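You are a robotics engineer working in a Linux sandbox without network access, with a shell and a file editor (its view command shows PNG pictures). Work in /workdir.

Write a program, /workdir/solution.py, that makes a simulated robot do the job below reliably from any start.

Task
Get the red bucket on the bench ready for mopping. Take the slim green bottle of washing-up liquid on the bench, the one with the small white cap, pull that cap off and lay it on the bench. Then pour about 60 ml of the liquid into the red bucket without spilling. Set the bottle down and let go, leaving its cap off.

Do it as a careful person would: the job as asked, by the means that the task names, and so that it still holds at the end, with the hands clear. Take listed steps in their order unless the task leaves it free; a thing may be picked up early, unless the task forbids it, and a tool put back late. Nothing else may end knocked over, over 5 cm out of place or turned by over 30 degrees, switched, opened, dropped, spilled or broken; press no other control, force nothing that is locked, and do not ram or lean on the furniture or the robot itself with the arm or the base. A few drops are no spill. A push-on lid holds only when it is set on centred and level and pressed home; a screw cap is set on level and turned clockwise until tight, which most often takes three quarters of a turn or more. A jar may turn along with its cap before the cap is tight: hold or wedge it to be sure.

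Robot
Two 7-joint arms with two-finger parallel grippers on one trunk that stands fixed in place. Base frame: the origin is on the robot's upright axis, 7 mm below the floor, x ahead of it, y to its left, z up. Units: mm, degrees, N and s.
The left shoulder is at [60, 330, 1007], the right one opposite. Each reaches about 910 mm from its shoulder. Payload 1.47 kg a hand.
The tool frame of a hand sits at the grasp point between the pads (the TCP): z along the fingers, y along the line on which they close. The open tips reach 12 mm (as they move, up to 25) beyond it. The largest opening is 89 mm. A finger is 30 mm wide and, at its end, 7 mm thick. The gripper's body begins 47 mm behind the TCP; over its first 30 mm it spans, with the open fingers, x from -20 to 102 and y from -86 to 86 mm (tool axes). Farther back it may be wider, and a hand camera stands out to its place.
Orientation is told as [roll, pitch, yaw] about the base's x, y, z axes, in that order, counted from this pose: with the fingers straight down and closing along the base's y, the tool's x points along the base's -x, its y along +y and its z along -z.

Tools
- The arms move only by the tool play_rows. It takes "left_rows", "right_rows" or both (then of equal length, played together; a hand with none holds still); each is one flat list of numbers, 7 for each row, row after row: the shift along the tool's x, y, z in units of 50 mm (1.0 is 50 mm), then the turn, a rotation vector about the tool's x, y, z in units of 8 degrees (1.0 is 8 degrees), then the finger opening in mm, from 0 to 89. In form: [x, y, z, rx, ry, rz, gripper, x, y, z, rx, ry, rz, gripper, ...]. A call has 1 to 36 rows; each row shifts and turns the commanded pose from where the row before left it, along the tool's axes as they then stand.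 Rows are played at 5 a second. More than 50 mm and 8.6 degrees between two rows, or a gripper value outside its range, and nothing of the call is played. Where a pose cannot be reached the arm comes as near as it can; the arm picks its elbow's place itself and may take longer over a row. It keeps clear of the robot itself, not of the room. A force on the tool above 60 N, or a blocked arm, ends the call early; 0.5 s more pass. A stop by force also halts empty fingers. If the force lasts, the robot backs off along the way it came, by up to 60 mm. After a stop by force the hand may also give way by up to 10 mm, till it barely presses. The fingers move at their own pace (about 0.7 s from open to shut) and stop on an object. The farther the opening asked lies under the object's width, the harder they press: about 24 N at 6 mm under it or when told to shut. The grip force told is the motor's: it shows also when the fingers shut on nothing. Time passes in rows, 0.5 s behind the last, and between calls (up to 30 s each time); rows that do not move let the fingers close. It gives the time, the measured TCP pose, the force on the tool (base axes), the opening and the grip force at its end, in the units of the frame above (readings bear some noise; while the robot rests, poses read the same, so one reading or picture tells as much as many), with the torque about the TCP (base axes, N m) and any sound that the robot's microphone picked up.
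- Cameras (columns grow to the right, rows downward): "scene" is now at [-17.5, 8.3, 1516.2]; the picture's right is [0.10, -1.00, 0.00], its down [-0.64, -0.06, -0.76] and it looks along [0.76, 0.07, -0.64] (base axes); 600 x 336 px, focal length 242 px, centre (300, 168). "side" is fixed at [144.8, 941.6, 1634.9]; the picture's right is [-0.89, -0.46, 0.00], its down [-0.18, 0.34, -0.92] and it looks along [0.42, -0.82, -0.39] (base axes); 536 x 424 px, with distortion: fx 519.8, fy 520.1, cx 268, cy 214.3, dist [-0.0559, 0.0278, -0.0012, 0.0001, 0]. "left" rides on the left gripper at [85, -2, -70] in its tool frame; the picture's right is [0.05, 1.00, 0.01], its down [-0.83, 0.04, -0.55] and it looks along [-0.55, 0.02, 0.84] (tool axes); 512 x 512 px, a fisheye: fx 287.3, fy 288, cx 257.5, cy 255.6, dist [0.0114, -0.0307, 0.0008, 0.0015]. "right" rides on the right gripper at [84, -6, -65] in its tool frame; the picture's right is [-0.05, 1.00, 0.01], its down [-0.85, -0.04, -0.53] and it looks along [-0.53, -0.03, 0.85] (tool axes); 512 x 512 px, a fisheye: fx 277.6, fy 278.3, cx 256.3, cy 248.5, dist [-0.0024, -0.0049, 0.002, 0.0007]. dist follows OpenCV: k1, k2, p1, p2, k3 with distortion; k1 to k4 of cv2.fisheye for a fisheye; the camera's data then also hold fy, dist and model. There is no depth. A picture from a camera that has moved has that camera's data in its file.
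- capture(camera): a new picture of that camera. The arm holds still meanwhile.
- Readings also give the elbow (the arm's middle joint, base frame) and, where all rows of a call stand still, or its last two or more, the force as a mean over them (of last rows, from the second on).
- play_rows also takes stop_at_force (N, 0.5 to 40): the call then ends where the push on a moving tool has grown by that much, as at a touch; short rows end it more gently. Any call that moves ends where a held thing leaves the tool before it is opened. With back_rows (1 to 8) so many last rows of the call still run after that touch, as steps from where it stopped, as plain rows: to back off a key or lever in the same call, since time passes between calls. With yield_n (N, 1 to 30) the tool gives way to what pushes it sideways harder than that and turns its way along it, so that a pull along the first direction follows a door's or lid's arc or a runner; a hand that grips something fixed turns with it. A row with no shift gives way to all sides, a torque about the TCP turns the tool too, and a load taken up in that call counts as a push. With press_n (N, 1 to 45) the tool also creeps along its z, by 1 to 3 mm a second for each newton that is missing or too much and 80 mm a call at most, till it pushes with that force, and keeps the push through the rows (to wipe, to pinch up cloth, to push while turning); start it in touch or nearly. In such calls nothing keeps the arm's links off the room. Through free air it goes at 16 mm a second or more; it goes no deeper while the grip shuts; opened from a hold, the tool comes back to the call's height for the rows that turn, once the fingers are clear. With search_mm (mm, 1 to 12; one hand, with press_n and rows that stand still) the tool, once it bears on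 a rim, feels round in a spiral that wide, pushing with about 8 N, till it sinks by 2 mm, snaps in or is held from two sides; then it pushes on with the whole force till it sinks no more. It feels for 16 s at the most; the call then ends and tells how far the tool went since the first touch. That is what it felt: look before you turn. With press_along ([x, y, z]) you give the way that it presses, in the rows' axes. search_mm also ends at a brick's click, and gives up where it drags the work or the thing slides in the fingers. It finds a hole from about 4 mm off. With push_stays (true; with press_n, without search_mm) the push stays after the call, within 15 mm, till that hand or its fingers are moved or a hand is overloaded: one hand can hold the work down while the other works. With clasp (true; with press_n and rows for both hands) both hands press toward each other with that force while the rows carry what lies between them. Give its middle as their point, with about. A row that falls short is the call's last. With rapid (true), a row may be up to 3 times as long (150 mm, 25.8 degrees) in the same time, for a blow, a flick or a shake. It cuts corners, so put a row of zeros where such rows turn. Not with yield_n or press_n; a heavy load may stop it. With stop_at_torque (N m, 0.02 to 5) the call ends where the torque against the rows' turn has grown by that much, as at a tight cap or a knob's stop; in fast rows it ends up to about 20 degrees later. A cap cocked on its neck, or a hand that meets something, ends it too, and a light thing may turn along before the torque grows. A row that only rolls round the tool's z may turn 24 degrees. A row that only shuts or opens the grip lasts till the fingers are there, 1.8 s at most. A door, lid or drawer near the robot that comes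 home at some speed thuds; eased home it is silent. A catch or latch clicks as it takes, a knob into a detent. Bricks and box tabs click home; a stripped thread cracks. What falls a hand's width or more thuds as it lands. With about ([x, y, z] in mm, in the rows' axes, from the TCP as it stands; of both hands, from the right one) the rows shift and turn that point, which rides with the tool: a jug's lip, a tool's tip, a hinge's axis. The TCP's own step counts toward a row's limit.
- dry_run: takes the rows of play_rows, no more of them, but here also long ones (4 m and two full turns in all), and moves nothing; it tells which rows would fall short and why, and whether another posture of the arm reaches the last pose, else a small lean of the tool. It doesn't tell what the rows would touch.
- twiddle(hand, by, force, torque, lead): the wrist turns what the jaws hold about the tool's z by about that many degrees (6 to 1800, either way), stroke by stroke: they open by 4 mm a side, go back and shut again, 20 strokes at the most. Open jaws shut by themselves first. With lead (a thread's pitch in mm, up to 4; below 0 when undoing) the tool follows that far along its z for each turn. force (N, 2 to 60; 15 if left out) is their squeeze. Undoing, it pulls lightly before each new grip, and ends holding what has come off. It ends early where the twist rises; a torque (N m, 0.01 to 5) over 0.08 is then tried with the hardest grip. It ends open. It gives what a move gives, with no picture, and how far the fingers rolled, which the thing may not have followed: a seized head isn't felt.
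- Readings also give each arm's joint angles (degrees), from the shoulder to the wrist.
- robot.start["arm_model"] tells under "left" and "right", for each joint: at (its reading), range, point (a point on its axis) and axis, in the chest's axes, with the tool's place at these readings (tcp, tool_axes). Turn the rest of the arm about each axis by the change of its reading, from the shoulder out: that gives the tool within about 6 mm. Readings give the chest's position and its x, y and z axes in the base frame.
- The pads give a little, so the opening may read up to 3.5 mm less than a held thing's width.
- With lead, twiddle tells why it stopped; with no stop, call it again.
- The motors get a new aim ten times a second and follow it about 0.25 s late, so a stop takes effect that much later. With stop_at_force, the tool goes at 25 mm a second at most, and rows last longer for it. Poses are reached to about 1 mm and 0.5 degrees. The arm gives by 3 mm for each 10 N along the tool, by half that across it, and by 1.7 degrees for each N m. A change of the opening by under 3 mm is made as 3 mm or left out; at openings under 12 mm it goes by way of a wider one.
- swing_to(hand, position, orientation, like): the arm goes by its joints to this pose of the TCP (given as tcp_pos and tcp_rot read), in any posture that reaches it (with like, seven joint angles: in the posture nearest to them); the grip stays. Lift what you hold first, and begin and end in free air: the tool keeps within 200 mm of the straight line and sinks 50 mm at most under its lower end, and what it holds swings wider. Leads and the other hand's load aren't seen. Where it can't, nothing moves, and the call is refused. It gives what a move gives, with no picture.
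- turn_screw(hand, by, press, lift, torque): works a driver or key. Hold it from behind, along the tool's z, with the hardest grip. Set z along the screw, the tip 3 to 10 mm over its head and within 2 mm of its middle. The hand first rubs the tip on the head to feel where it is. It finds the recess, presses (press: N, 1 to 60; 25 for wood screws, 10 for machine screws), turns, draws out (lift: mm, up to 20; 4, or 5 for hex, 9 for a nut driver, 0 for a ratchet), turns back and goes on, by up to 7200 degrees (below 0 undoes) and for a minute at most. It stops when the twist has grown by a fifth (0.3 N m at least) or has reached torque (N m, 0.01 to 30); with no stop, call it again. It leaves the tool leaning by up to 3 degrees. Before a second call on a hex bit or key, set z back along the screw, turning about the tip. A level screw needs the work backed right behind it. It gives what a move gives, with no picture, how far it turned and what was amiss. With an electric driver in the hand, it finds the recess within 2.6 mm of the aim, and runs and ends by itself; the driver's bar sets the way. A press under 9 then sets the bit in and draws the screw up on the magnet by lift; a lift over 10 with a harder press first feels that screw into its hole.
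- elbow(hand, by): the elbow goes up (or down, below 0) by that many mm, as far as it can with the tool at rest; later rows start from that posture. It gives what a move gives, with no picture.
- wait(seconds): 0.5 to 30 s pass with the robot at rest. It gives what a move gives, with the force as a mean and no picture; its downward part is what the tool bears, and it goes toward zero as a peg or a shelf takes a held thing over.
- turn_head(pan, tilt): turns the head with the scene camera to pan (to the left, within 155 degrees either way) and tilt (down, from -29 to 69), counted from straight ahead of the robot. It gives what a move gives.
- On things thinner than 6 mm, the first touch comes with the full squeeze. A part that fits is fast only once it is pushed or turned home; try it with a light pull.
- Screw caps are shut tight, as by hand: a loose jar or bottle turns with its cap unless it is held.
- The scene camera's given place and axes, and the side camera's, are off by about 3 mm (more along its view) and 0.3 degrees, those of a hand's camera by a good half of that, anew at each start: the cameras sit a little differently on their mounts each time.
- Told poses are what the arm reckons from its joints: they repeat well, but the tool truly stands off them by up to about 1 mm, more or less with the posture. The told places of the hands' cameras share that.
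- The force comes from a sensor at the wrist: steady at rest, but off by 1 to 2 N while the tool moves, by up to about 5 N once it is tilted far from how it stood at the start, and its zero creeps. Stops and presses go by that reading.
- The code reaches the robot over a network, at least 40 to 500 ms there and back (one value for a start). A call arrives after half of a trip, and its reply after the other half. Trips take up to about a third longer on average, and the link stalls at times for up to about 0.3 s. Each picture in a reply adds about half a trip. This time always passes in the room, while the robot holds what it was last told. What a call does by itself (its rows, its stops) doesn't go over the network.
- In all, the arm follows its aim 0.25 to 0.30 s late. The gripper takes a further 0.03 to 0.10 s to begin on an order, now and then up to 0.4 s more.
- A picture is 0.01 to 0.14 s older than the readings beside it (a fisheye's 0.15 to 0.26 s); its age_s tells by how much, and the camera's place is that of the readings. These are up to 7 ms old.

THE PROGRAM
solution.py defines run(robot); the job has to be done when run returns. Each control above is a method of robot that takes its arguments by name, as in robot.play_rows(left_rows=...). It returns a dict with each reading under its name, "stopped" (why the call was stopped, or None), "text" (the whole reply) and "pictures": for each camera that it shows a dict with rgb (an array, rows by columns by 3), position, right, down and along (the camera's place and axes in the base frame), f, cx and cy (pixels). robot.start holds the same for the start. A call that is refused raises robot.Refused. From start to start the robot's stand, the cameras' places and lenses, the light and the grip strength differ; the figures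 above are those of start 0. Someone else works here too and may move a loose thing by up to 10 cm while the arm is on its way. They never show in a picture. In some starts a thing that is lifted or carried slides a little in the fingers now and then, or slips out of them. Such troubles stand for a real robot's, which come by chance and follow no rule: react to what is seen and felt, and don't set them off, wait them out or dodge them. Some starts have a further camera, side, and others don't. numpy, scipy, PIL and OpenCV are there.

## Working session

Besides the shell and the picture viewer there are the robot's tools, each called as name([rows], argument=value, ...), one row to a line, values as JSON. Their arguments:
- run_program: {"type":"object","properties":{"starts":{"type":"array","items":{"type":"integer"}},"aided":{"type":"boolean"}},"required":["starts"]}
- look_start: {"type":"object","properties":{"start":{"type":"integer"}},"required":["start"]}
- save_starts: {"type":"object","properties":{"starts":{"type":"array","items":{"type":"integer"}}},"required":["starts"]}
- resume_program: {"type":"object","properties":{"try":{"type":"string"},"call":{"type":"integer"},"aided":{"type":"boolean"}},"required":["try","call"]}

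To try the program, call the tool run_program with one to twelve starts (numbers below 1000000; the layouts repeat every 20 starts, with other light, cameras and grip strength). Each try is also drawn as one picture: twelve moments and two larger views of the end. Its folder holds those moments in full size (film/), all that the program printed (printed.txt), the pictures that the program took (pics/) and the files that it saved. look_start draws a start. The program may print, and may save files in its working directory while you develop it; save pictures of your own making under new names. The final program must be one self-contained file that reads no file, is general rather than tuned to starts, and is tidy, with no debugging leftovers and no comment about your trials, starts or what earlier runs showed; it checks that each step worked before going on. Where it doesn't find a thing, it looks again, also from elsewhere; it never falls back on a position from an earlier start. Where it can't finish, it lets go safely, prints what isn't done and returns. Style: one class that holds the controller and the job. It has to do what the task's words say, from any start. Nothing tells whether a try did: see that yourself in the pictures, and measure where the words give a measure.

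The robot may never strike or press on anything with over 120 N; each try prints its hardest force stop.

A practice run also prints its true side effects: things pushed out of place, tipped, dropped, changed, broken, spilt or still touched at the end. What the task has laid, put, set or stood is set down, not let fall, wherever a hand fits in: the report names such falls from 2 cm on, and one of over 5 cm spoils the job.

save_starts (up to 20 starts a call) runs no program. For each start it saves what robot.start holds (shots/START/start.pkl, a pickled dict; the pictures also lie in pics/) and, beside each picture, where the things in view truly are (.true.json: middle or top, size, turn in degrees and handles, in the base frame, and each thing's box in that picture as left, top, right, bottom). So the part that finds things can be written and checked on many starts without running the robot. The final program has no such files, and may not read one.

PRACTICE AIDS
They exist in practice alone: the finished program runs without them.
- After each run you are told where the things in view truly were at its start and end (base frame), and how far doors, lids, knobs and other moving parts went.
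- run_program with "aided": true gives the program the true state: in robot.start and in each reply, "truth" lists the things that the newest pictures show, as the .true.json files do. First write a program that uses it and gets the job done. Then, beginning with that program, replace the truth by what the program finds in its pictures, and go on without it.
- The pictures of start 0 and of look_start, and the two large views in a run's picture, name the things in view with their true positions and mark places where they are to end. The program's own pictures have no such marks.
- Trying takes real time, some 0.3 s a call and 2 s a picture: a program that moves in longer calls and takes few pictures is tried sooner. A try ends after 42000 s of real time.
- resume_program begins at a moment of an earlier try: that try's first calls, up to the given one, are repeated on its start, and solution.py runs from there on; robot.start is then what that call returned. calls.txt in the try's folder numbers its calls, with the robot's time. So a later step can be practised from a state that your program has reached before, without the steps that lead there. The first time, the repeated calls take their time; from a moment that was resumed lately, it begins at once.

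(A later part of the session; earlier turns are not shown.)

run_program(starts=[1,5,6,7,8,9,10,11,14,15,16,18], aided=true)

```text
start 1: the program ran to its end; ended at 76 s after 47 calls; force stops 0; side effects: none; picture: runs/006_start1/film.png
truly, at the start (base frame, mm): washing-up liquid middle [680.0, 109.0, 918.0], turned 7.0 degrees; bucket middle [698.0, -188.0, 941.0], turned -2.0 degrees
truly, at the end (base frame, mm): washing-up liquid middle [682.0, 112.0, 918.0], turned 6.0 degrees; bucket middle [698.0, -188.0, 941.0], turned -2.0 degrees; red bucket bail middle [701.0, -87.0, 953.0], turned to -0.0 degrees (shut 0.0, open 264.0); open washing powder sachet middle [840.0, 25.0, 818.0]; scrubbing brush middle [825.0, 170.0, 852.0], turned 94.0 degrees; spray bottle trigger middle [1118.0, -96.0, 1036.0], turned to -0.0 degrees (shut 0.0, open 20.0); wooden spoon middle [786.0, -405.0, 818.0], turned 83.0 degrees
truly, parts that move: red bucket bail turns from 0 (shut) to 264 (open) degrees: -0 at the start, -0 to -0 on the way, -0 at the end; top bench drawer slides from 0 (shut) to 475 (open) mm: 0 at the start, 0 to 0 on the way, 0 at the end; second bench drawer slides from 0 (shut) to 475 (open) mm: 0 at the start, 0 to 0 on the way, 0 at the end; spray bottle trigger turns from 0 (shut) to 20 (open) degrees: -0 at the start, -0 to -0 on the way, -0 at the end
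was asked; the commanded pose now lies on the row's line, as far along as the tool got []
44.2 left [663.7, 270.1, 839.4] [-0.1, 17.9, 150.4] [0.9, -0.3, -0.7] [0.02, 0.11, -0.01] 46.1 0.0 [34.1, 30.0, -32.8, 108.6, 41.2, 35.1, -54.6] None []
45.7 left [662.4, 271.0, 935.2] [-0.2, 17.9, 150.3] [0.9, -0.4, -0.9] [0.05, 0.1, 0.0] 46.1 0.1 [37.8, 20.9, -38.3, 105.3, 29.6, 45.1, -45.3] None []
{'name': 'washing-up liquid cap', 'centre': [666.0, 270.0, 818.0], 'size': [26.0, 26.0, 16.0], 'yaw': 9.0, 'tilt': 0, 'foot_top_z': [810.0, 826.0]}
47.4 right [679.6, 108.7, 895.9] [0.5, 74.9, -164.5] [0.2, -0.1, -0.1] [0.02, -0.02, 0.07] 89.0 0.1 [-101.4, -67.8, 130.3, 95.7, 33.2, -27.6, 25.5] None []
50.0 right [583.2, 82.7, 964.6] [0.5, 74.9, -164.5] [0.2, -0.2, 0.0] [0.02, -0.02, 0.06] 89.0 0.0 [-82.0, -50.9, 123.1, 120.5, 35.0, -30.8, 20.7] None []
52.5 right [515.4, 65.7, 1180.0] [0.4, 74.9, -164.6] [0.3, 0.1, 0.2] [0.0, 0.02, 0.03] 89.0 0.0 [-44.5, -45.9, 80.5, 123.1, 43.8, -1.2, 3.6] None []
56.1 right [622.1, -318.6, 1208.5] [0.5, 65.3, -119.5] [0.1, -0.1, 0.3] [0.0, 0.01, 0.04] 89.0 0.0 [89.5, -52.5, -73.5, 103.0, 1.4, 48.8, -58.8] None []
58.9 left [584.4, 248.5, 1010.5] [0.8, 75.3, 160.8] [3.3, -1.0, -1.6] [-0.04, -0.09, -0.01] 88.3 0.0 [31.6, -11.5, -25.1, 140.3, 153.5, 26.3, -163.9] None []
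62.7 left [585.9, 142.8, 963.9] [0.5, 75.2, 160.5] [2.9, -0.8, -1.7] [-0.06, -0.11, -0.02] 88.3 0.1 [-68.8, -55.0, 89.1, 141.0, 161.7, 42.9, -112.2] None []
66.1 left [680.7, 110.6, 894.8] [-0.7, 75.0, 159.3] [2.7, -1.1, -1.9] [-0.05, -0.15, 0.03] 88.3 0.0 [-92.0, -65.1, 106.7, 119.7, 170.5, 42.8, -112.2] None []
67.8 left [680.2, 110.3, 895.2] [-0.3, 75.1, 159.6] [2.4, -3.1, -1.6] [-0.09, -0.14, 0.03] 64.6 16.3 [-91.9, -65.0, 106.7, 119.9, 170.5, 43.0, -112.2] None []
69.3 left [679.8, 110.2, 919.3] [-0.1, 74.5, 159.9] [2.8, -1.0, -5.2] [-0.05, -0.12, 0.01] 64.6 16.1 [-90.7, -62.3, 104.2, 119.9, 165.8, 41.1, -110.2] None []
71.1 left [679.7, 110.0, 1010.4] [-0.2, 74.7, 159.7] [2.7, -1.5, -2.0] [-0.04, -0.16, 0.05] 57.9 0.0 [-86.3, -52.2, 96.3, 118.1, 151.5, 34.6, -105.7] stopped in row 6 (left hand): the held thing left the tool; the commanded pose is now the measured one []
75.0 left [738.7, -30.8, 1199.6] [-75.6, 43.0, 90.6] [3.0, -0.8, -2.0] [-0.02, -0.2, 0.05] 57.6 0.1 [-97.7, -61.5, 96.7, 79.1, 83.6, 10.8, -69.3] None []
{'name': 'washing-up liquid', 'centre': [682.0, 112.0, 918.0], 'size': [66.0, 66.0, 216.0], 'yaw': 6.0, 'tilt': 0, 'foot_top_z': [810.0, 1026.0]}

start 5: the program ran to its end; ended at 79 s after 47 calls; force stops 0; side effects: dish liquid tipped; dish liquid is still touched; picture: runs/006_start5/film.png
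truly, at the start (base frame, mm): washing-up liquid middle [741.0, 144.0, 937.0], turned -4.0 degrees; bucket middle [777.0, -100.0, 959.0], turned 11.0 degrees
truly, at the end (base frame, mm): washing-up liquid middle [811.0, 42.0, 1235.0], turned -7.0 degrees; bucket middle [777.0, -100.0, 959.0], turned 11.0 degrees; red bucket bail middle [758.0, -1.0, 972.0], turned to -0.0 degrees (shut 0.0, open 264.0); spray bottle trigger middle [1143.0, -43.0, 1054.0], turned to -0.0 degrees (shut 0.0, open 20.0); open washing powder sachet middle [879.0, 90.0, 837.0]; scrubbing brush middle [882.0, 227.0, 871.0], turned 115.0 degrees; rubber basin plug middle [964.0, 22.0, 844.0], turned -1.0 degrees; wooden spoon middle [821.0, -356.0, 837.0], turned 103.0 degrees; washing powder tub middle [1091.0, 48.0, 877.0], turned 8.0 degrees; sponge middle [926.0, -239.0, 845.0]
truly, parts that move: red bucket bail turns from 0 (shut) to 264 (open) degrees: -0 at the start, -0 to -0 on the way, -0 at the end; top bench drawer slides from 0 (shut) to 475 (open) mm: 0 at the start, 0 to 0 on the way, 0 at the end; second bench drawer slides from 0 (shut) to 475 (open) mm: 0 at the start, 0 to 0 on the way, 0 at the end; spray bottle trigger turns from 0 (shut) to 20 (open) degrees: -0 at the start, -0 to -0 on the way, -0 at the end
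 21.5 [30.3, 39.5, -37.2, 93.2, 45.0, 43.7, -52.5] stopped in row 8 (left hand): the force on the tool changed by as much as was asked; the commanded pose now lies on the row's line, as far along as the tool got []
47.8 left [723.7, 305.6, 857.7] [-0.2, 18.7, 154.4] [-0.4, 0.1, 0.7] [0.0, -0.03, 0.0] 45.9 0.1 [30.0, 39.4, -37.1, 93.1, 45.0, 43.8, -53.0] None []
49.3 left [722.8, 305.5, 954.1] [0.1, 19.2, 155.0] [-0.6, 0.3, 0.5] [-0.04, -0.06, 0.0] 45.9 0.0 [31.5, 32.2, -40.8, 88.5, 37.0, 53.4, -46.0] None []
{'name': 'washing-up liquid cap', 'centre': [722.0, 305.0, 837.0], 'size': [26.0, 26.0, 16.0], 'yaw': -2.0, 'tilt': 0, 'foot_top_z': [829.0, 845.0]}
50.8 right [740.3, 144.0, 914.0] [-0.2, 74.7, -165.3] [1.9, 2.9, 0.2] [-0.17, 0.17, -0.37] 88.8 0.1 [-109.3, -76.9, 125.7, 72.6, 40.0, -14.1, 21.9] None []
53.3 right [643.6, 118.9, 983.8] [-0.2, 74.7, -165.2] [2.0, 2.7, 0.6] [-0.18, 0.23, -0.34] 88.8 0.1 [-91.8, -55.6, 125.5, 103.0, 37.7, -22.1, 15.7] None []
55.7 right [575.9, 98.2, 1199.0] [-0.9, 75.0, -165.9] [1.5, 2.7, 0.4] [-0.17, 0.18, -0.36] 88.8 0.0 [-62.3, -44.1, 90.7, 108.2, 36.7, 1.6, 9.2] None []
59.9 right [702.6, -228.0, 1231.3] [0.6, 64.9, -119.3] [1.6, 2.2, 0.0] [-0.14, 0.1, 0.0] 88.8 0.1 [-32.4, 15.2, 31.5, 81.8, 56.1, 61.9, -81.9] None []
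62.5 left [645.0, 283.8, 1029.0] [0.2, 75.1, 160.2] [-0.2, 2.3, 2.3] [0.03, 0.34, -0.3] 88.3 0.1 [29.3, -1.9, -27.7, 129.1, 139.3, 27.4, -148.3] None []
64.2 left [647.5, 178.4, 984.3] [0.2, 75.1, 160.2] [-1.0, 2.2, 2.5] [0.04, 0.31, -0.25] 88.3 0.1 [34.8, 6.2, -21.6, 126.7, 165.2, 28.5, -166.4] None []
67.7 left [741.0, 143.1, 914.0] [0.5, 75.1, 160.4] [-0.4, 2.3, 2.6] [0.05, 0.35, -0.29] 88.3 0.2 [35.9, 31.5, -23.4, 106.3, 166.4, 32.5, -157.8] None []
68.8 left [741.2, 143.6, 914.0] [0.6, 75.1, 160.6] [-0.1, 3.2, 2.6] [0.01, 0.33, -0.3] 65.6 20.9 [35.8, 31.5, -23.4, 106.2, 166.3, 32.5, -157.7] None []
70.4 left [740.6, 144.3, 939.1] [-1.6, 74.7, 158.4] [-0.3, 2.3, -0.8] [0.04, 0.31, -0.29] 65.6 21.1 [36.4, 28.7, -23.9, 105.6, 164.5, 29.0, -157.1] None []
74.7 left [741.1, 144.4, 1218.7] [-0.6, 75.1, 159.3] [0.3, 2.1, -0.6] [0.06, 0.36, -0.29] 65.6 21.2 [25.8, 11.7, -4.4, 93.4, 81.1, -1.1, -80.1] None []
77.9 left [817.9, 57.5, 1219.3] [-75.4, 43.4, 90.8] [-0.1, 2.3, -0.1] [-0.04, 0.44, -0.31] 65.1 20.5 [52.3, 41.3, -43.6, 72.1, 42.3, -2.5, -60.0] None []
{'name': 'washing-up liquid', 'centre': [811.0, 42.0, 1235.0], 'size': [66.0, 66.0, 216.0], 'yaw': -7.0, 'tilt': 45, 'foot_top_z': [1129.0, 1341.0]}

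start 6: the program ran to its end; ended at 70 s after 47 calls; force stops 0; side effects: dish liquid tipped; dish liquid is still touched; picture: runs/006_start6/film.png
truly, at the start (base frame, mm): washing-up liquid middle [697.0, 214.0, 921.0], turned 16.0 degrees; bucket middle [749.0, -63.0, 943.0], turned 5.0 degrees
truly, at the end (base frame, mm): washing-up liquid middle [784.0, 78.0, 1217.0], turned 2.0 degrees; bucket middle [749.0, -63.0, 943.0], turned 5.0 degrees; red bucket bail middle [741.0, 38.0, 956.0], turned to -0.0 degrees (shut 0.0, open 264.0); open washing powder sachet middle [864.0, 138.0, 821.0]; scrubbing brush middle [803.0, 283.0, 855.0], turned 131.0 degrees; rubber basin plug middle [951.0, 74.0, 828.0], turned 1.0 degrees; wooden spoon middle [841.0, -289.0, 821.0], turned 93.0 degrees; lid middle [1205.0, 171.0, 1052.0], turned -83.0 degrees
truly, parts that move: red bucket bail turns from 0 (shut) to 264 (open) degrees: -0 at the start, -0 to -0 on the way, -0 at the end; top bench drawer slides from 0 (shut) to 475 (open) mm: 0 at the start, 0 to 0 on the way, 0 at the end; second bench drawer slides from 0 (shut) to 475 (open) mm: 0 at the start, 0 to 0 on the way, 0 at the end
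, 104.8, 41.9, 37.2, -54.8] stopped in row 9 (left hand): the force on the tool changed by as much as was asked; the commanded pose now lies on the row's line, as far along as the tool got []
41.1 left [679.6, 374.6, 841.6] [0.0, 18.1, 159.8] [0.0, 0.2, 0.0] [-0.03, 0.0, -0.01] 45.9 0.1 [23.4, 32.3, -32.8, 104.8, 41.9, 37.2, -54.8] None []
42.5 left [679.3, 374.1, 938.2] [0.1, 18.0, 159.8] [-0.1, 0.3, -0.1] [-0.05, -0.03, -0.01] 45.9 0.1 [26.5, 23.9, -37.8, 100.8, 31.4, 47.4, -46.1] None []
{'name': 'washing-up liquid cap', 'centre': [683.0, 372.0, 821.0], 'size': [26.0, 26.0, 16.0], 'yaw': 12.0, 'tilt': 0, 'foot_top_z': [813.0, 829.0]}
43.7 right [696.3, 214.1, 898.7] [-0.3, 75.1, -165.3] [-1.0, -0.7, 0.1] [0.02, 0.0, 0.02] 88.8 0.0 [-100.0, -89.7, 108.2, 67.5, 44.3, -2.2, 37.9] None []
46.2 right [600.3, 187.9, 967.2] [-0.4, 75.1, -165.3] [-0.7, -0.7, 0.0] [0.02, 0.0, 0.03] 88.8 0.1 [-79.8, -71.3, 112.6, 97.4, 43.9, -10.0, 27.3] None []
48.4 right [533.0, 170.2, 1183.9] [-0.4, 75.0, -165.3] [-0.7, -0.7, 0.1] [0.03, -0.01, 0.04] 88.8 0.1 [-60.3, -56.1, 88.7, 102.5, 36.6, 9.7, 20.7] None []
52.0 right [672.9, -192.5, 1214.1] [0.2, 64.8, -119.7] [-0.1, 0.0, 0.6] [-0.06, 0.03, -0.05] 88.8 0.0 [-15.3, 6.5, 13.8, 92.8, 64.6, 60.3, -86.3] None []
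54.4 left [601.8, 352.5, 1013.6] [-1.3, 74.7, 158.7] [0.0, 1.1, -1.0] [-0.11, -0.14, -0.16] 88.8 0.0 [19.9, -8.5, -28.7, 138.4, 127.0, 33.4, -145.0] None []
56.0 left [603.0, 248.6, 967.5] [0.3, 74.8, 160.0] [-0.4, 1.3, -0.8] [-0.11, -0.12, -0.15] 88.8 0.1 [24.6, -2.3, -19.7, 139.5, 153.5, 34.3, -162.4] None []
58.8 left [698.4, 214.0, 898.9] [-0.2, 75.3, 159.9] [-0.1, 1.2, -0.7] [-0.09, -0.1, -0.15] 88.8 0.1 [28.8, 23.8, -22.1, 121.0, 159.9, 41.8, -159.1] None []
60.3 left [698.1, 214.8, 899.3] [-0.8, 75.4, 159.4] [1.4, 3.3, 1.7] [-0.02, -0.15, -0.17] 65.6 22.2 [28.9, 23.8, -22.2, 121.1, 160.2, 42.0, -159.4] None []
61.5 left [696.7, 213.1, 922.5] [0.1, 74.8, 160.3] [-0.1, 1.4, -3.5] [-0.1, -0.13, -0.19] 65.6 21.9 [29.4, 20.5, -22.3, 120.7, 158.5, 37.8, -158.2] None []
66.0 left [697.8, 215.7, 1202.8] [0.5, 75.0, 160.2] [-0.1, 1.4, -3.6] [-0.11, -0.14, -0.18] 65.6 22.6 [30.2, 0.4, -15.6, 105.6, 99.3, 5.6, -100.6] None []
69.5 left [790.4, 93.1, 1202.5] [-75.3, 43.4, 91.0] [-0.3, 1.4, -3.6] [-0.14, -0.11, -0.2] 64.8 16.4 [28.5, 32.7, 1.8, 65.2, 98.2, -20.9, -141.5] None []
{'name': 'washing-up liquid', 'centre': [784.0, 78.0, 1217.0], 'size': [66.0, 66.0, 216.0], 'yaw': 2.0, 'tilt': 45, 'foot_top_z': [1108.0, 1325.0]}

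start 7: the program ran to its end; ended at 74 s after 47 calls; force stops 0; side effects: dish liquid tipped; dish liquid is still touched; picture: runs/006_start7/film.png
truly, at the start (base frame, mm): washing-up liquid middle [691.0, 159.0, 922.0], turned 10.0 degrees; bucket middle [726.0, -84.0, 944.0], turned 6.0 degrees
truly, at the end (base frame, mm): washing-up liquid middle [761.0, 58.0, 1220.0], turned 1.0 degrees; bucket middle [726.0, -84.0, 944.0], turned 6.0 degrees; red bucket bail middle [715.0, 16.0, 957.0], turned to -0.0 degrees (shut 0.0, open 264.0); open washing powder sachet middle [844.0, 122.0, 822.0]; scrubbing brush middle [824.0, 267.0, 856.0], turned 96.0 degrees; wooden spoon middle [749.0, -312.0, 822.0], turned 116.0 degrees; rubber basin plug middle [930.0, 56.0, 829.0], turned 1.0 degrees
truly, parts that move: red bucket bail turns from 0 (shut) to 264 (open) degrees: -0 at the start, -0 to -0 on the way, -0 at the end; top bench drawer slides from 0 (shut) to 475 (open) mm: 0 at the start, 0 to 0 on the way, 0 at the end; second bench drawer slides from 0 (shut) to 475 (open) mm: 0 at the start, 0 to 0 on the way, 0 at the end
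55.0] stopped in row 8 (left hand): the force on the tool changed by as much as was asked; the commanded pose now lies on the row's line, as far along as the tool got []
44.0 left [674.1, 320.1, 842.6] [0.3, 18.0, 154.9] [-0.2, 0.4, 0.1] [-0.05, -0.06, -0.04] 46.0 0.0 [28.9, 31.0, -33.0, 106.6, 41.8, 36.7, -55.0] None []
45.5 left [673.5, 319.4, 939.5] [-0.3, 18.0, 154.7] [-0.3, 0.6, -0.3] [-0.07, -0.08, -0.04] 46.0 0.1 [32.7, 22.3, -38.4, 102.9, 30.1, 46.4, -45.5] None []
{'name': 'washing-up liquid cap', 'centre': [681.0, 321.0, 822.0], 'size': [26.0, 26.0, 16.0], 'yaw': 6.0, 'tilt': 0, 'foot_top_z': [814.0, 830.0]}
46.9 right [691.4, 159.2, 899.3] [-0.4, 74.9, -165.4] [0.1, -0.6, -0.5] [-0.05, -0.09, 0.11] 88.9 0.2 [-99.6, -77.3, 122.3, 82.5, 40.3, -16.1, 27.5] None []
49.4 right [593.5, 133.2, 969.0] [-0.4, 74.8, -165.4] [0.4, -0.4, -0.4] [-0.06, -0.07, 0.09] 88.9 0.1 [-80.5, -59.5, 119.2, 109.7, 39.6, -21.1, 22.3] None []
51.6 right [527.2, 114.8, 1184.4] [-0.5, 74.8, -165.5] [0.4, -0.7, -0.7] [-0.04, -0.11, 0.14] 88.9 0.1 [-52.6, -49.6, 85.2, 113.9, 36.5, 3.5, 14.7] None []
55.3 right [650.9, -214.2, 1215.2] [0.8, 65.2, -119.1] [0.1, -0.2, -0.7] [0.02, -0.05, 0.02] 88.9 0.0 [100.8, -41.5, -78.5, 102.1, 10.3, 39.1, -59.0] None []
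57.8 left [596.2, 298.1, 1014.6] [0.6, 75.0, 160.8] [-1.1, 1.6, -0.3] [-0.08, -0.26, -0.22] 88.9 0.2 [27.3, -10.5, -27.6, 139.1, 140.2, 28.2, -153.7] None []
59.6 left [596.6, 193.7, 968.0] [0.6, 74.9, 160.4] [-0.6, 2.1, -0.5] [-0.12, -0.27, -0.29] 88.9 0.1 [30.5, -1.7, -18.0, 138.5, 166.2, 32.3, -170.7] None []
62.8 left [691.5, 158.6, 899.8] [0.6, 75.0, 160.3] [-1.0, 1.9, -0.1] [-0.09, -0.23, -0.24] 88.9 0.0 [33.9, 24.2, -20.7, 119.2, 168.1, 38.4, -163.8] None []
64.6 left [691.0, 158.9, 899.3] [0.7, 75.0, 160.9] [-1.3, 1.8, 0.5] [-0.08, -0.26, -0.22] 64.7 27.5 [34.1, 24.2, -20.8, 119.3, 169.0, 38.3, -164.3] None []
66.0 left [691.0, 158.7, 923.4] [-1.5, 75.0, 158.3] [-1.0, 2.3, -4.2] [-0.1, -0.25, -0.29] 64.7 27.3 [34.5, 21.2, -21.2, 118.9, 167.4, 35.1, -164.1] None []
70.3 left [692.1, 158.9, 1205.4] [0.2, 75.0, 160.4] [-1.1, 1.9, -3.6] [-0.06, -0.19, -0.25] 64.7 27.7 [30.6, 3.1, -8.4, 101.3, 105.0, -2.4, -103.9] None []
73.3 left [766.4, 72.7, 1203.7] [-75.7, 43.2, 90.4] [-1.4, 2.1, -3.9] [-0.11, -0.23, -0.29] 64.7 27.5 [48.5, 31.1, -24.6, 71.4, 105.5, -15.2, -136.0] None []
{'name': 'washing-up liquid', 'centre': [761.0, 58.0, 1220.0], 'size': [66.0, 66.0, 216.0], 'yaw': 1.0, 'tilt': 45, 'foot_top_z': [1112.0, 1328.0]}

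start 8: the program ran to its end; ended at 73 s after 47 calls; force stops 0; side effects: dish liquid tipped; dish liquid is still touched; picture: runs/006_start8/film.png
truly, at the start (base frame, mm): washing-up liquid middle [672.0, 127.0, 924.0], turned 1.0 degrees; bucket middle [755.0, -117.0, 946.0], turned -11.0 degrees
truly, at the end (base frame, mm): washing-up liquid middle [789.0, 25.0, 1221.0], turned -2.0 degrees; bucket middle [755.0, -117.0, 946.0], turned -11.0 degrees; red bucket bail middle [774.0, -18.0, 959.0], turned to -0.0 degrees (shut 0.0, open 264.0); spray bottle trigger middle [1136.0, -43.0, 1041.0], turned to -0.0 degrees (shut 0.0, open 20.0); open washing powder sachet middle [855.0, 95.0, 823.0]; rubber basin plug middle [944.0, 34.0, 831.0], turned 4.0 degrees; scrubbing brush middle [849.0, 247.0, 858.0], turned 60.0 degrees; measuring jug middle [1026.0, -126.0, 888.0], turned -113.0 degrees; wooden spoon middle [852.0, -372.0, 824.0], turned 103.0 degrees
truly, parts that move: red bucket bail turns from 0 (shut) to 264 (open) degrees: -0 at the start, -0 to -0 on the way, -0 at the end; top bench drawer slides from 0 (shut) to 475 (open) mm: 0 at the start, 0 to 0 on the way, 0 at the end; second bench drawer slides from 0 (shut) to 475 (open) mm: 0 at the start, 0 to 0 on the way, 0 at the end; spray bottle trigger turns from 0 (shut) to 20 (open) degrees: -0 at the start, -0 to -0 on the way, -0 at the end
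.0, 23.7, -12.0, 112.7, 25.1, 29.9, -44.9] stopped in row 8 (left hand): the force on the tool changed by as much as was asked; the commanded pose now lies on the row's line, as far along as the tool got []
41.7 left [654.5, 288.2, 844.9] [0.0, 18.0, 151.7] [0.0, -0.1, 0.2] [0.01, 0.01, 0.0] 45.9 0.0 [14.0, 23.7, -12.0, 112.7, 25.1, 29.9, -44.9] None []
43.2 left [654.8, 287.3, 940.8] [0.0, 18.0, 151.7] [0.1, -0.1, 0.3] [0.02, 0.02, 0.0] 45.9 0.0 [15.7, 15.2, -14.9, 107.9, 17.6, 42.4, -37.9] None []
{'name': 'washing-up liquid cap', 'centre': [658.0, 287.0, 824.0], 'size': [26.0, 26.0, 16.0], 'yaw': 1.0, 'tilt': 0, 'foot_top_z': [816.0, 832.0]}
44.6 right [671.5, 127.0, 901.1] [0.4, 74.9, -164.5] [0.4, -0.3, 0.3] [0.01, 0.04, 0.06] 88.8 0.1 [-98.3, -69.6, 127.5, 94.2, 35.6, -24.4, 26.1] None []
47.0 right [575.4, 100.5, 970.4] [0.4, 74.9, -164.6] [-0.1, -0.4, 0.2] [0.02, 0.01, 0.05] 88.8 0.0 [-78.3, -53.5, 120.2, 118.7, 37.4, -27.0, 21.4] None []
49.3 right [507.2, 83.6, 1186.9] [-0.1, 74.9, -165.0] [0.2, -0.2, 0.2] [0.01, 0.01, 0.03] 88.8 0.1 [-44.8, -48.9, 80.0, 120.9, 41.5, 2.1, 8.2] None []
52.8 right [678.4, -246.6, 1216.3] [0.0, 65.4, -120.0] [0.1, 0.4, 0.3] [-0.05, 0.0, -0.01] 88.8 0.0 [106.4, -44.8, -83.8, 94.0, 6.4, 43.9, -58.7] None []
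55.4 left [576.8, 266.8, 1016.0] [-0.5, 75.2, 159.7] [0.2, -0.5, 0.2] [0.02, 0.02, 0.05] 88.8 0.0 [10.2, -13.0, -6.2, 142.5, 146.9, 27.8, -155.6] None []
57.0 left [577.2, 160.5, 970.9] [0.1, 74.7, 160.3] [0.0, -0.3, 0.1] [0.01, 0.02, 0.03] 88.8 0.2 [12.7, -3.7, 5.0, 140.0, 175.7, 31.0, -176.5] None []
61.8 left [671.8, 129.3, 901.3] [0.2, 74.8, 160.0] [0.2, -0.5, 0.3] [0.03, 0.04, 0.06] 88.8 0.0 [-90.4, -65.9, 104.2, 123.7, 168.5, 46.1, -109.4] None []
63.6 left [671.7, 129.0, 901.6] [0.3, 74.9, 160.2] [0.0, -0.7, 0.6] [-0.01, 0.01, 0.08] 64.8 20.9 [-90.3, -65.8, 104.2, 123.7, 168.5, 46.1, -109.4] None []
65.1 left [672.0, 128.9, 925.9] [-0.2, 75.2, 159.7] [0.2, -0.6, -2.6] [0.03, 0.04, 0.07] 64.8 20.7 [-89.2, -63.0, 101.8, 124.0, 165.4, 44.8, -109.3] None []
69.3 left [672.2, 129.2, 1205.0] [-0.3, 75.3, 159.6] [0.0, -0.6, -2.8] [0.02, -0.01, 0.08] 63.9 18.5 [-76.3, -39.6, 78.2, 109.5, 112.2, 28.1, -78.7] None []
72.4 left [795.8, 38.0, 1205.8] [-75.0, 43.1, 91.0] [-0.3, -0.3, -2.7] [-0.05, 0.02, 0.04] 63.9 19.7 [-109.2, -66.3, 91.0, 72.1, 101.6, 20.8, -80.9] None []
{'name': 'washing-up liquid', 'centre': [789.0, 25.0, 1221.0], 'size': [66.0, 66.0, 216.0], 'yaw': -2.0, 'tilt': 45, 'foot_top_z': [1114.0, 1329.0]}

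start 9: the program ran to its end; ended at 83 s after 47 calls; force stops 0; side effects: dish liquid tipped; dish liquid is still touched; picture: runs/006_start9/film.png
truly, at the start (base frame, mm): washing-up liquid middle [683.0, 156.0, 919.0], turned -12.0 degrees; bucket middle [745.0, -79.0, 941.0], turned 13.0 degrees
truly, at the end (base frame, mm): washing-up liquid middle [782.0, 63.0, 1217.0], turned -14.0 degrees; bucket middle [745.0, -79.0, 941.0], turned 13.0 degrees; red bucket bail middle [722.0, 20.0, 954.0], turned to -0.0 degrees (shut 0.0, open 264.0); open washing powder sachet middle [858.0, 124.0, 819.0]; scrubbing brush middle [772.0, 271.0, 853.0], turned 104.0 degrees; rubber basin plug middle [944.0, 58.0, 826.0], turned 1.0 degrees; wooden spoon middle [811.0, -320.0, 819.0], turned 97.0 degrees; spray bottle trigger middle [1162.0, -44.0, 1037.0], turned to -0.0 degrees (shut 0.0, open 20.0)
truly, parts that move: red bucket bail turns from 0 (shut) to 264 (open) degrees: -0 at the start, -0 to -0 on the way, -0 at the end; top bench drawer slides from 0 (shut) to 475 (open) mm: 0 at the start, 0 to 0 on the way, 0 at the end; second bench drawer slides from 0 (shut) to 475 (open) mm: 0 at the start, 0 to 0 on the way, 0 at the end; spray bottle trigger turns from 0 (shut) to 20 (open) degrees: -0 at the start, -0 to -0 on the way, -0 at the end
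08.9, 41.5, 35.1, -55.3] stopped in row 8 (left hand): the force on the tool changed by as much as was asked; the commanded pose now lies on the row's line, as far along as the tool got []
49.2 left [665.5, 317.2, 839.9] [-0.1, 18.0, 154.3] [0.0, 0.0, -0.1] [0.01, 0.0, -0.01] 46.0 0.1 [29.7, 29.8, -32.8, 108.9, 41.5, 35.1, -55.3] None []
50.9 left [666.2, 316.7, 935.9] [-0.2, 18.0, 154.3] [0.0, -0.3, -0.2] [0.03, 0.0, 0.0] 46.0 0.0 [33.3, 21.0, -38.3, 105.0, 29.9, 45.4, -45.8] None []
{'name': 'washing-up liquid cap', 'centre': [669.0, 316.0, 819.0], 'size': [26.0, 26.0, 16.0], 'yaw': -12.0, 'tilt': 0, 'foot_top_z': [811.0, 827.0]}
52.8 right [683.1, 156.3, 897.6] [1.2, 75.5, -163.8] [0.1, -0.1, -0.3] [0.07, -0.07, 0.02] 88.9 0.1 [-98.3, -77.1, 122.7, 84.7, 41.6, -17.9, 26.2] None []
55.5 right [587.0, 128.8, 966.0] [0.5, 75.1, -164.3] [0.3, 0.3, -0.1] [0.06, -0.03, -0.03] 88.9 0.1 [-79.8, -58.8, 119.9, 111.4, 40.4, -22.7, 21.3] None []
57.9 right [518.1, 113.0, 1181.3] [-0.3, 74.8, -165.4] [0.3, 0.0, 0.2] [0.05, -0.01, 0.0] 88.9 0.0 [-50.8, -50.9, 84.2, 115.3, 38.5, 3.9, 13.8] None []
61.8 right [670.3, -207.7, 1210.7] [-0.5, 65.1, -120.4] [-0.1, 0.2, 0.0] [0.09, -0.05, -0.02] 88.9 0.1 [107.1, -42.6, -82.8, 98.1, 7.9, 39.2, -57.5] None []
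64.5 left [588.0, 296.1, 1012.0] [1.4, 74.7, 161.2] [-0.6, -0.3, -0.1] [0.01, 0.03, 0.02] 88.9 0.0 [28.0, -11.9, -28.1, 140.5, 140.0, 27.8, -154.1] None []
66.3 left [589.3, 190.2, 965.6] [0.8, 75.1, 160.7] [-0.2, -0.4, -0.4] [-0.01, 0.0, 0.01] 88.9 0.1 [31.0, -2.6, -17.8, 139.9, 167.9, 33.0, -172.2] None []
70.4 left [683.4, 157.0, 896.2] [-0.6, 74.9, 159.2] [-0.2, -0.8, -0.3] [0.0, 0.01, 0.06] 88.9 0.1 [34.1, 23.5, -20.4, 120.9, 169.3, 39.2, -165.3] None []
72.5 left [683.4, 155.8, 896.6] [0.4, 74.9, 160.5] [-1.8, -1.8, 0.8] [-0.1, 0.15, -0.05] 65.5 27.5 [34.3, 23.4, -20.4, 120.8, 170.0, 38.9, -165.5] None []
74.2 left [683.0, 158.1, 920.6] [-0.9, 75.2, 159.0] [-0.3, -0.1, -2.8] [-0.01, 0.05, -0.04] 65.5 27.7 [34.5, 20.3, -20.9, 120.7, 168.4, 36.2, -165.3] None []
78.7 left [682.0, 156.3, 1202.1] [-0.9, 75.2, 158.9] [-0.3, -0.2, -3.2] [-0.02, 0.01, -0.03] 65.5 27.7 [33.0, 1.8, -10.3, 102.1, 112.0, -2.6, -111.3] None []
81.9 left [787.0, 77.9, 1201.0] [-75.4, 43.4, 91.0] [0.1, -0.5, -3.3] [-0.08, -0.01, 0.0] 65.5 27.9 [31.4, 34.4, -0.6, 61.9, 103.0, -21.9, -145.1] None []
{'name': 'washing-up liquid', 'centre': [782.0, 63.0, 1217.0], 'size': [66.0, 66.0, 216.0], 'yaw': -14.0, 'tilt': 45, 'foot_top_z': [1114.0, 1320.0]}

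start 10: the program ran to its end; ended at 84 s after 47 calls; force stops 0; side effects: dish liquid tipped; dish liquid is still touched; picture: runs/006_start10/film.png
truly, at the start (base frame, mm): washing-up liquid middle [712.0, 124.0, 921.0], turned -7.0 degrees; bucket middle [769.0, -119.0, 943.0], turned 5.0 degrees
truly, at the end (base frame, mm): washing-up liquid middle [805.0, 23.0, 1218.0], turned -14.0 degrees; bucket middle [769.0, -119.0, 943.0], turned 5.0 degrees; red bucket bail middle [760.0, -18.0, 956.0], turned to -0.0 degrees (shut 0.0, open 264.0); open washing powder sachet middle [859.0, 87.0, 820.0]; spray bottle trigger middle [1169.0, 34.0, 1038.0], turned to -0.0 degrees (shut 0.0, open 20.0); rubber basin plug middle [947.0, 24.0, 828.0], turned 2.0 degrees; scrubbing brush middle [870.0, 243.0, 855.0], turned 132.0 degrees; wooden spoon middle [841.0, -341.0, 821.0], turned 94.0 degrees; washing powder tub middle [1067.0, 121.0, 860.0], turned 30.0 degrees; sponge middle [923.0, -237.0, 829.0]
truly, parts that move: red bucket bail turns from 0 (shut) to 264 (open) degrees: -0 at the start, -0 to -0 on the way, -0 at the end; top bench drawer slides from 0 (shut) to 475 (open) mm: 0 at the start, 0 to 0 on the way, 0 at the end; second bench drawer slides from 0 (shut) to 475 (open) mm: 0 at the start, 0 to 0 on the way, 0 at the end; spray bottle trigger turns from 0 (shut) to 20 (open) degrees: -0 at the start, -0 to -0 on the way, -0 at the end
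00.4, 44.6, 39.7, -54.4] stopped in row 9 (left hand): the force on the tool changed by as much as was asked; the commanded pose now lies on the row's line, as far along as the tool got []
49.8 left [695.5, 285.6, 841.5] [-0.2, 18.0, 152.5] [-0.1, -0.1, -0.2] [0.02, -0.03, 0.02] 46.1 0.0 [33.3, 36.2, -36.0, 100.4, 44.6, 39.7, -54.5] None []
51.5 left [694.2, 285.1, 937.7] [-0.2, 17.9, 152.5] [0.0, 0.3, -0.1] [-0.05, 0.0, -0.01] 46.1 0.1 [36.1, 28.1, -41.0, 96.6, 34.6, 49.6, -46.5] None []
{'name': 'washing-up liquid cap', 'centre': [699.0, 284.0, 821.0], 'size': [26.0, 26.0, 16.0], 'yaw': -8.0, 'tilt': 0, 'foot_top_z': [813.0, 829.0]}
53.2 right [711.2, 123.7, 898.3] [-1.1, 75.0, -166.2] [0.0, -0.1, 0.1] [0.06, 0.03, 0.07] 88.8 0.0 [-105.8, -72.2, 129.7, 84.9, 35.9, -22.5, 23.7] None []
55.9 right [615.9, 97.5, 967.4] [-1.0, 75.0, -166.1] [-0.2, 0.1, -0.2] [0.06, -0.02, 0.03] 88.8 0.1 [-88.1, -53.3, 125.5, 112.3, 35.2, -28.0, 19.3] None []
58.3 right [546.5, 80.8, 1183.5] [0.8, 75.0, -164.2] [-0.5, -0.1, 0.0] [0.06, -0.02, 0.03] 88.8 0.0 [-53.3, -43.7, 86.1, 117.1, 37.3, -1.7, 8.4] None []
62.5 right [695.1, -246.9, 1213.3] [0.3, 65.0, -119.4] [0.2, 1.1, 0.0] [-0.01, 0.03, 0.0] 88.8 0.1 [112.8, -55.4, -80.9, 89.2, -11.8, 46.0, -48.7] None []
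65.2 left [616.7, 264.1, 1013.0] [0.5, 74.7, 160.4] [-0.2, 0.2, -1.0] [-0.06, -0.14, -0.02] 88.8 0.1 [32.2, -5.6, -28.0, 134.5, 146.5, 27.0, -156.2] None []
67.0 left [618.1, 157.0, 969.0] [-0.2, 75.2, 159.6] [-0.5, 0.2, -0.7] [-0.04, -0.11, 0.01] 88.8 0.0 [36.7, 3.7, -20.3, 132.3, 172.5, 31.2, -173.3] None []
71.2 left [711.6, 124.5, 897.5] [0.1, 75.1, 160.2] [-0.4, 0.2, -0.5] [-0.05, -0.1, -0.01] 88.8 0.0 [47.9, 31.9, -32.9, 112.3, 171.6, 36.2, -157.2] None []
73.2 left [711.6, 124.2, 896.9] [-0.1, 75.1, 160.0] [-0.5, 0.2, -0.7] [-0.08, -0.16, 0.0] 65.5 24.9 [47.9, 32.0, -32.8, 112.3, 171.7, 36.2, -157.3] None []
74.9 left [711.7, 124.4, 923.1] [-0.1, 75.0, 160.0] [-0.3, 0.0, -3.8] [-0.04, -0.12, 0.02] 65.5 25.5 [50.3, 29.5, -35.4, 111.8, 169.8, 33.0, -155.7] None []
79.3 left [713.2, 124.4, 1202.5] [0.0, 74.8, 159.9] [-0.3, 0.2, -4.1] [-0.06, -0.13, -0.01] 65.5 25.3 [40.4, 9.6, -16.5, 95.6, 99.7, -3.3, -96.0] None []
82.6 left [809.9, 37.0, 1203.7] [-75.2, 43.5, 90.7] [0.2, 0.2, -3.2] [-0.08, -0.02, -0.02] 65.5 24.9 [57.9, 45.4, -49.9, 71.2, 56.6, -1.4, -68.1] None []
{'name': 'washing-up liquid', 'centre': [805.0, 23.0, 1218.0], 'size': [66.0, 66.0, 216.0], 'yaw': -14.0, 'tilt': 45, 'foot_top_z': [1114.0, 1321.0]}

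start 11: the program ran to its end; ended at 77 s after 47 calls; force stops 0; side effects: dish liquid tipped; dish liquid is still touched; picture: runs/006_start11/film.png
truly, at the start (base frame, mm): washing-up liquid middle [679.0, 20.0, 928.0], turned -11.0 degrees; bucket middle [732.0, -232.0, 950.0], turned -10.0 degrees
truly, at the end (base frame, mm): washing-up liquid middle [768.0, -90.0, 1225.0], turned -14.0 degrees; bucket middle [732.0, -232.0, 950.0], turned -10.0 degrees; red bucket bail middle [750.0, -133.0, 963.0], turned to -0.0 degrees (shut 0.0, open 264.0); open washing powder sachet middle [845.0, -38.0, 827.0]; scrubbing brush middle [836.0, 108.0, 862.0], turned 91.0 degrees; spray bottle trigger middle [1113.0, -214.0, 1045.0], turned to -0.0 degrees (shut 0.0, open 20.0); rubber basin plug middle [926.0, -110.0, 835.0], turned -4.0 degrees; wooden spoon middle [756.0, -469.0, 828.0], turned 80.0 degrees; sponge middle [862.0, -376.0, 836.0]; lid middle [1171.0, 42.0, 1059.0], turned -115.0 degrees
truly, parts that move: red bucket bail turns from 0 (shut) to 264 (open) degrees: -0 at the start, -0 to -0 on the way, -0 at the end; top bench drawer slides from 0 (shut) to 475 (open) mm: 0 at the start, 0 to 0 on the way, 0 at the end; second bench drawer slides from 0 (shut) to 475 (open) mm: 0 at the start, 0 to 0 on the way, 0 at the end; spray bottle trigger turns from 0 (shut) to 20 (open) degrees: -0 at the start, -0 to -0 on the way, -0 at the end
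2, 39.4, 36.8, -51.4] stopped in row 8 (left hand): the force on the tool changed by as much as was asked; the commanded pose now lies on the row's line, as far along as the tool got []
44.5 left [662.3, 181.8, 848.1] [0.1, 17.9, 143.5] [0.1, -0.2, 0.1] [0.04, 0.01, 0.02] 46.1 0.0 [40.8, 31.0, -32.0, 105.3, 39.4, 36.8, -51.4] None []
46.0 left [660.9, 181.9, 945.1] [-0.2, 18.2, 143.4] [-0.1, -0.4, -0.5] [0.03, -0.02, 0.02] 45.6 0.1 [43.9, 22.3, -36.7, 101.5, 29.0, 46.7, -43.0] None []
{'name': 'washing-up liquid cap', 'centre': [663.0, 179.0, 828.0], 'size': [26.0, 26.0, 16.0], 'yaw': -10.0, 'tilt': 0, 'foot_top_z': [820.0, 836.0]}
47.5 right [677.9, 20.9, 905.1] [-0.7, 75.1, -165.4] [-2.7, -0.9, 0.8] [0.0, 0.01, 0.03] 88.8 0.1 [-107.9, -56.9, 134.0, 111.6, 17.5, -41.0, 30.4] None []
50.1 right [582.7, -6.1, 974.8] [-0.9, 75.1, -165.5] [-2.5, -0.4, 1.2] [-0.04, 0.06, -0.02] 88.8 0.0 [-88.4, -37.8, 124.3, 134.9, 21.2, -43.2, 22.0] None []
52.4 right [514.9, -22.9, 1190.7] [-0.3, 75.0, -165.4] [-2.7, -0.8, 0.7] [-0.01, -0.01, 0.01] 88.8 0.0 [-28.4, -35.5, 64.9, 134.4, 44.3, -8.3, -8.9] None []
56.5 right [655.2, -361.0, 1222.1] [0.1, 64.7, -120.0] [-3.0, 0.4, -0.7] [0.04, -0.24, -0.38] 88.8 0.0 [96.5, -44.6, -85.5, 88.1, 11.7, 58.1, -66.6] None []
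59.2 left [583.7, 160.2, 1020.3] [-0.4, 75.1, 159.3] [0.0, -0.3, 0.1] [0.03, -0.02, 0.07] 88.8 0.2 [8.8, -7.8, 8.9, 135.4, 172.6, 23.0, -172.8] None []
62.8 left [585.4, 53.7, 973.9] [-0.1, 75.0, 160.1] [0.1, -0.3, -0.1] [0.02, -0.03, 0.05] 88.8 0.0 [-64.7, -76.9, 90.8, 131.2, 157.4, 34.5, -84.4] None []
65.8 left [678.3, 20.2, 905.7] [-0.2, 75.0, 159.9] [-0.2, -0.2, -0.2] [0.01, -0.05, 0.07] 88.8 0.1 [-83.9, -85.7, 99.1, 109.0, 166.4, 31.9, -84.7] None []
67.7 left [678.3, 20.6, 906.1] [-0.1, 75.0, 160.0] [-0.7, -0.3, 0.0] [0.1, -0.04, 0.09] 65.6 23.9 [-83.9, -85.7, 99.0, 109.1, 166.3, 32.0, -84.7] None []
69.0 left [679.6, 20.5, 929.3] [-0.1, 74.9, 160.0] [0.0, -0.3, -3.9] [0.01, -0.07, 0.08] 65.6 23.7 [-83.8, -83.1, 97.5, 109.4, 162.3, 32.0, -83.4] None []
73.3 left [678.8, 22.3, 1210.3] [1.7, 75.0, 161.3] [-0.1, -0.3, -3.9] [0.01, -0.07, 0.08] 65.6 24.1 [-82.1, -56.3, 81.1, 99.0, 109.6, 30.2, -56.6] None []
76.4 left [773.3, -75.0, 1209.9] [-75.9, 43.0, 90.4] [-0.2, -0.1, -3.9] [-0.05, -0.04, 0.06] 65.6 23.7 [-109.6, -76.9, 80.1, 60.8, 87.1, 25.2, -50.1] None []
{'name': 'washing-up liquid', 'centre': [769.0, -90.0, 1225.0], 'size': [66.0, 66.0, 216.0], 'yaw': -14.0, 'tilt': 45, 'foot_top_z': [1122.0, 1328.0]}

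start 14: the program ran to its end; ended at 71 s after 47 calls; force stops 0; side effects: none; picture: runs/006_start14/film.png
truly, at the start (base frame, mm): washing-up liquid middle [663.0, 124.0, 930.0], turned 17.0 degrees; bucket middle [710.0, -155.0, 952.0], turned 16.0 degrees
truly, at the end (base frame, mm): washing-up liquid middle [662.0, 128.0, 930.0], turned 10.0 degrees; bucket middle [710.0, -155.0, 952.0], turned 16.0 degrees; red bucket bail middle [682.0, -58.0, 965.0], turned to -0.0 degrees (shut 0.0, open 264.0); open washing powder sachet middle [837.0, 58.0, 830.0]; spray bottle trigger middle [1117.0, -30.0, 1047.0], turned to -0.0 degrees (shut 0.0, open 20.0); scrubbing brush middle [838.0, 198.0, 864.0], turned 91.0 degrees; wooden spoon middle [819.0, -369.0, 830.0], turned 94.0 degrees; washing powder tub middle [1014.0, 55.0, 869.0], turned -22.0 degrees
truly, parts that move: red bucket bail turns from 0 (shut) to 264 (open) degrees: -0 at the start, -0 to -0 on the way, -0 at the end; top bench drawer slides from 0 (shut) to 475 (open) mm: 0 at the start, 0 to 0 on the way, 0 at the end; second bench drawer slides from 0 (shut) to 475 (open) mm: 0 at the start, 0 to 0 on the way, 0 at the end; spray bottle trigger turns from 0 (shut) to 20 (open) degrees: -0 at the start, -0 to -0 on the way, -0 at the end
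 -31.2, 113.4, 37.6, 33.5, -53.2] stopped in row 9 (left hand): the force on the tool changed by as much as was asked; the commanded pose now lies on the row's line, as far along as the tool got []
41.6 left [646.5, 285.7, 850.5] [0.0, 18.1, 151.4] [-0.5, 0.1, 0.2] [-0.01, -0.07, 0.01] 45.9 0.0 [32.0, 24.8, -31.2, 113.4, 37.6, 33.5, -53.2] None []
43.0 left [645.8, 285.0, 948.0] [0.1, 17.8, 150.9] [-0.6, 0.4, -0.3] [-0.06, -0.11, -0.01] 45.9 0.1 [35.4, 15.7, -36.2, 108.7, 25.1, 45.1, -43.4] None []
{'name': 'washing-up liquid cap', 'centre': [650.0, 283.0, 830.0], 'size': [26.0, 26.0, 16.0], 'yaw': 18.0, 'tilt': 0, 'foot_top_z': [822.0, 838.0]}
44.2 right [662.8, 123.9, 907.3] [0.3, 75.2, -164.8] [0.4, 0.6, -0.1] [-0.01, -0.02, -0.06] 88.7 0.0 [-96.2, -68.6, 126.1, 97.2, 34.3, -24.9, 28.1] None []
46.7 right [566.1, 97.8, 976.8] [0.3, 75.2, -164.8] [0.6, 0.3, -0.1] [-0.01, 0.0, -0.04] 88.7 0.1 [-75.3, -53.4, 117.7, 120.9, 36.5, -26.6, 23.2] None []
48.9 right [499.6, 79.9, 1192.6] [-0.1, 74.8, -165.2] [0.4, 0.0, 0.6] [-0.02, 0.09, 0.0] 88.7 0.1 [-42.0, -48.3, 77.4, 122.4, 36.1, 2.6, 12.4] None []
52.4 right [635.8, -284.1, 1220.7] [-0.8, 65.2, -120.4] [0.5, 0.0, -0.1] [0.05, 0.02, 0.08] 88.7 0.1 [91.3, -38.8, -78.8, 99.8, 19.1, 49.1, -67.3] None []
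54.8 left [567.2, 262.7, 1022.0] [-1.0, 75.2, 159.1] [-1.5, -1.0, -0.2] [0.03, -0.09, 0.21] 88.7 0.1 [35.0, -17.4, -29.7, 142.5, 151.8, 22.9, -165.8] None []
56.6 left [569.9, 158.6, 976.8] [-0.1, 74.9, 159.6] [-1.9, -0.9, -0.6] [0.01, -0.14, 0.22] 88.7 0.0 [6.2, -5.8, 11.9, 141.0, 175.1, 30.4, -175.2] None []
58.2 left [587.2, 153.4, 963.5] [0.1, 74.9, 159.8] [-1.7, -0.6, -0.5] [0.01, -0.13, 0.17] 88.7 0.1 [-36.5, -1.3, 54.5, 138.2, 175.3, 32.5, -175.5] None []
59.5 left [587.1, 153.2, 963.4] [0.1, 74.9, 159.7] [-1.7, -0.6, -0.7] [0.0, -0.15, 0.17] 58.1 0.1 [-36.3, -1.3, 54.4, 138.2, 175.2, 32.4, -175.5] None []
63.8 left [663.3, 124.1, 932.6] [-0.2, 74.9, 159.9] [-2.6, 0.0, 0.9] [0.03, -0.14, 0.21] 58.5 0.6 [-85.8, -67.1, 99.1, 125.3, 164.3, 44.6, -103.6] None []
68.0 left [662.8, 124.1, 1212.6] [0.3, 74.9, 160.3] [-2.0, -0.9, -0.2] [0.02, -0.1, 0.21] 58.1 0.1 [-75.4, -45.0, 74.4, 110.7, 111.1, 32.2, -73.3] None []
71.1 left [751.7, 1.8, 1211.8] [-75.7, 43.1, 90.8] [-2.4, -1.0, -0.3] [0.02, -0.11, 0.21] 58.1 0.1 [-99.7, -68.9, 85.3, 79.2, 99.2, 21.2, -75.4] None []
{'name': 'washing-up liquid', 'centre': [662.0, 128.0, 930.0], 'size': [66.0, 66.0, 216.0], 'yaw': 10.0, 'tilt': 0, 'foot_top_z': [822.0, 1038.0]}

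start 15: the program ran to its end; ended at 71 s after 47 calls; force stops 0; side effects: dish liquid tipped; dish liquid is still touched; picture: runs/006_start15/film.png
truly, at the start (base frame, mm): washing-up liquid middle [728.0, 50.0, 937.0], turned -13.0 degrees; bucket middle [721.0, -193.0, 959.0], turned -7.0 degrees
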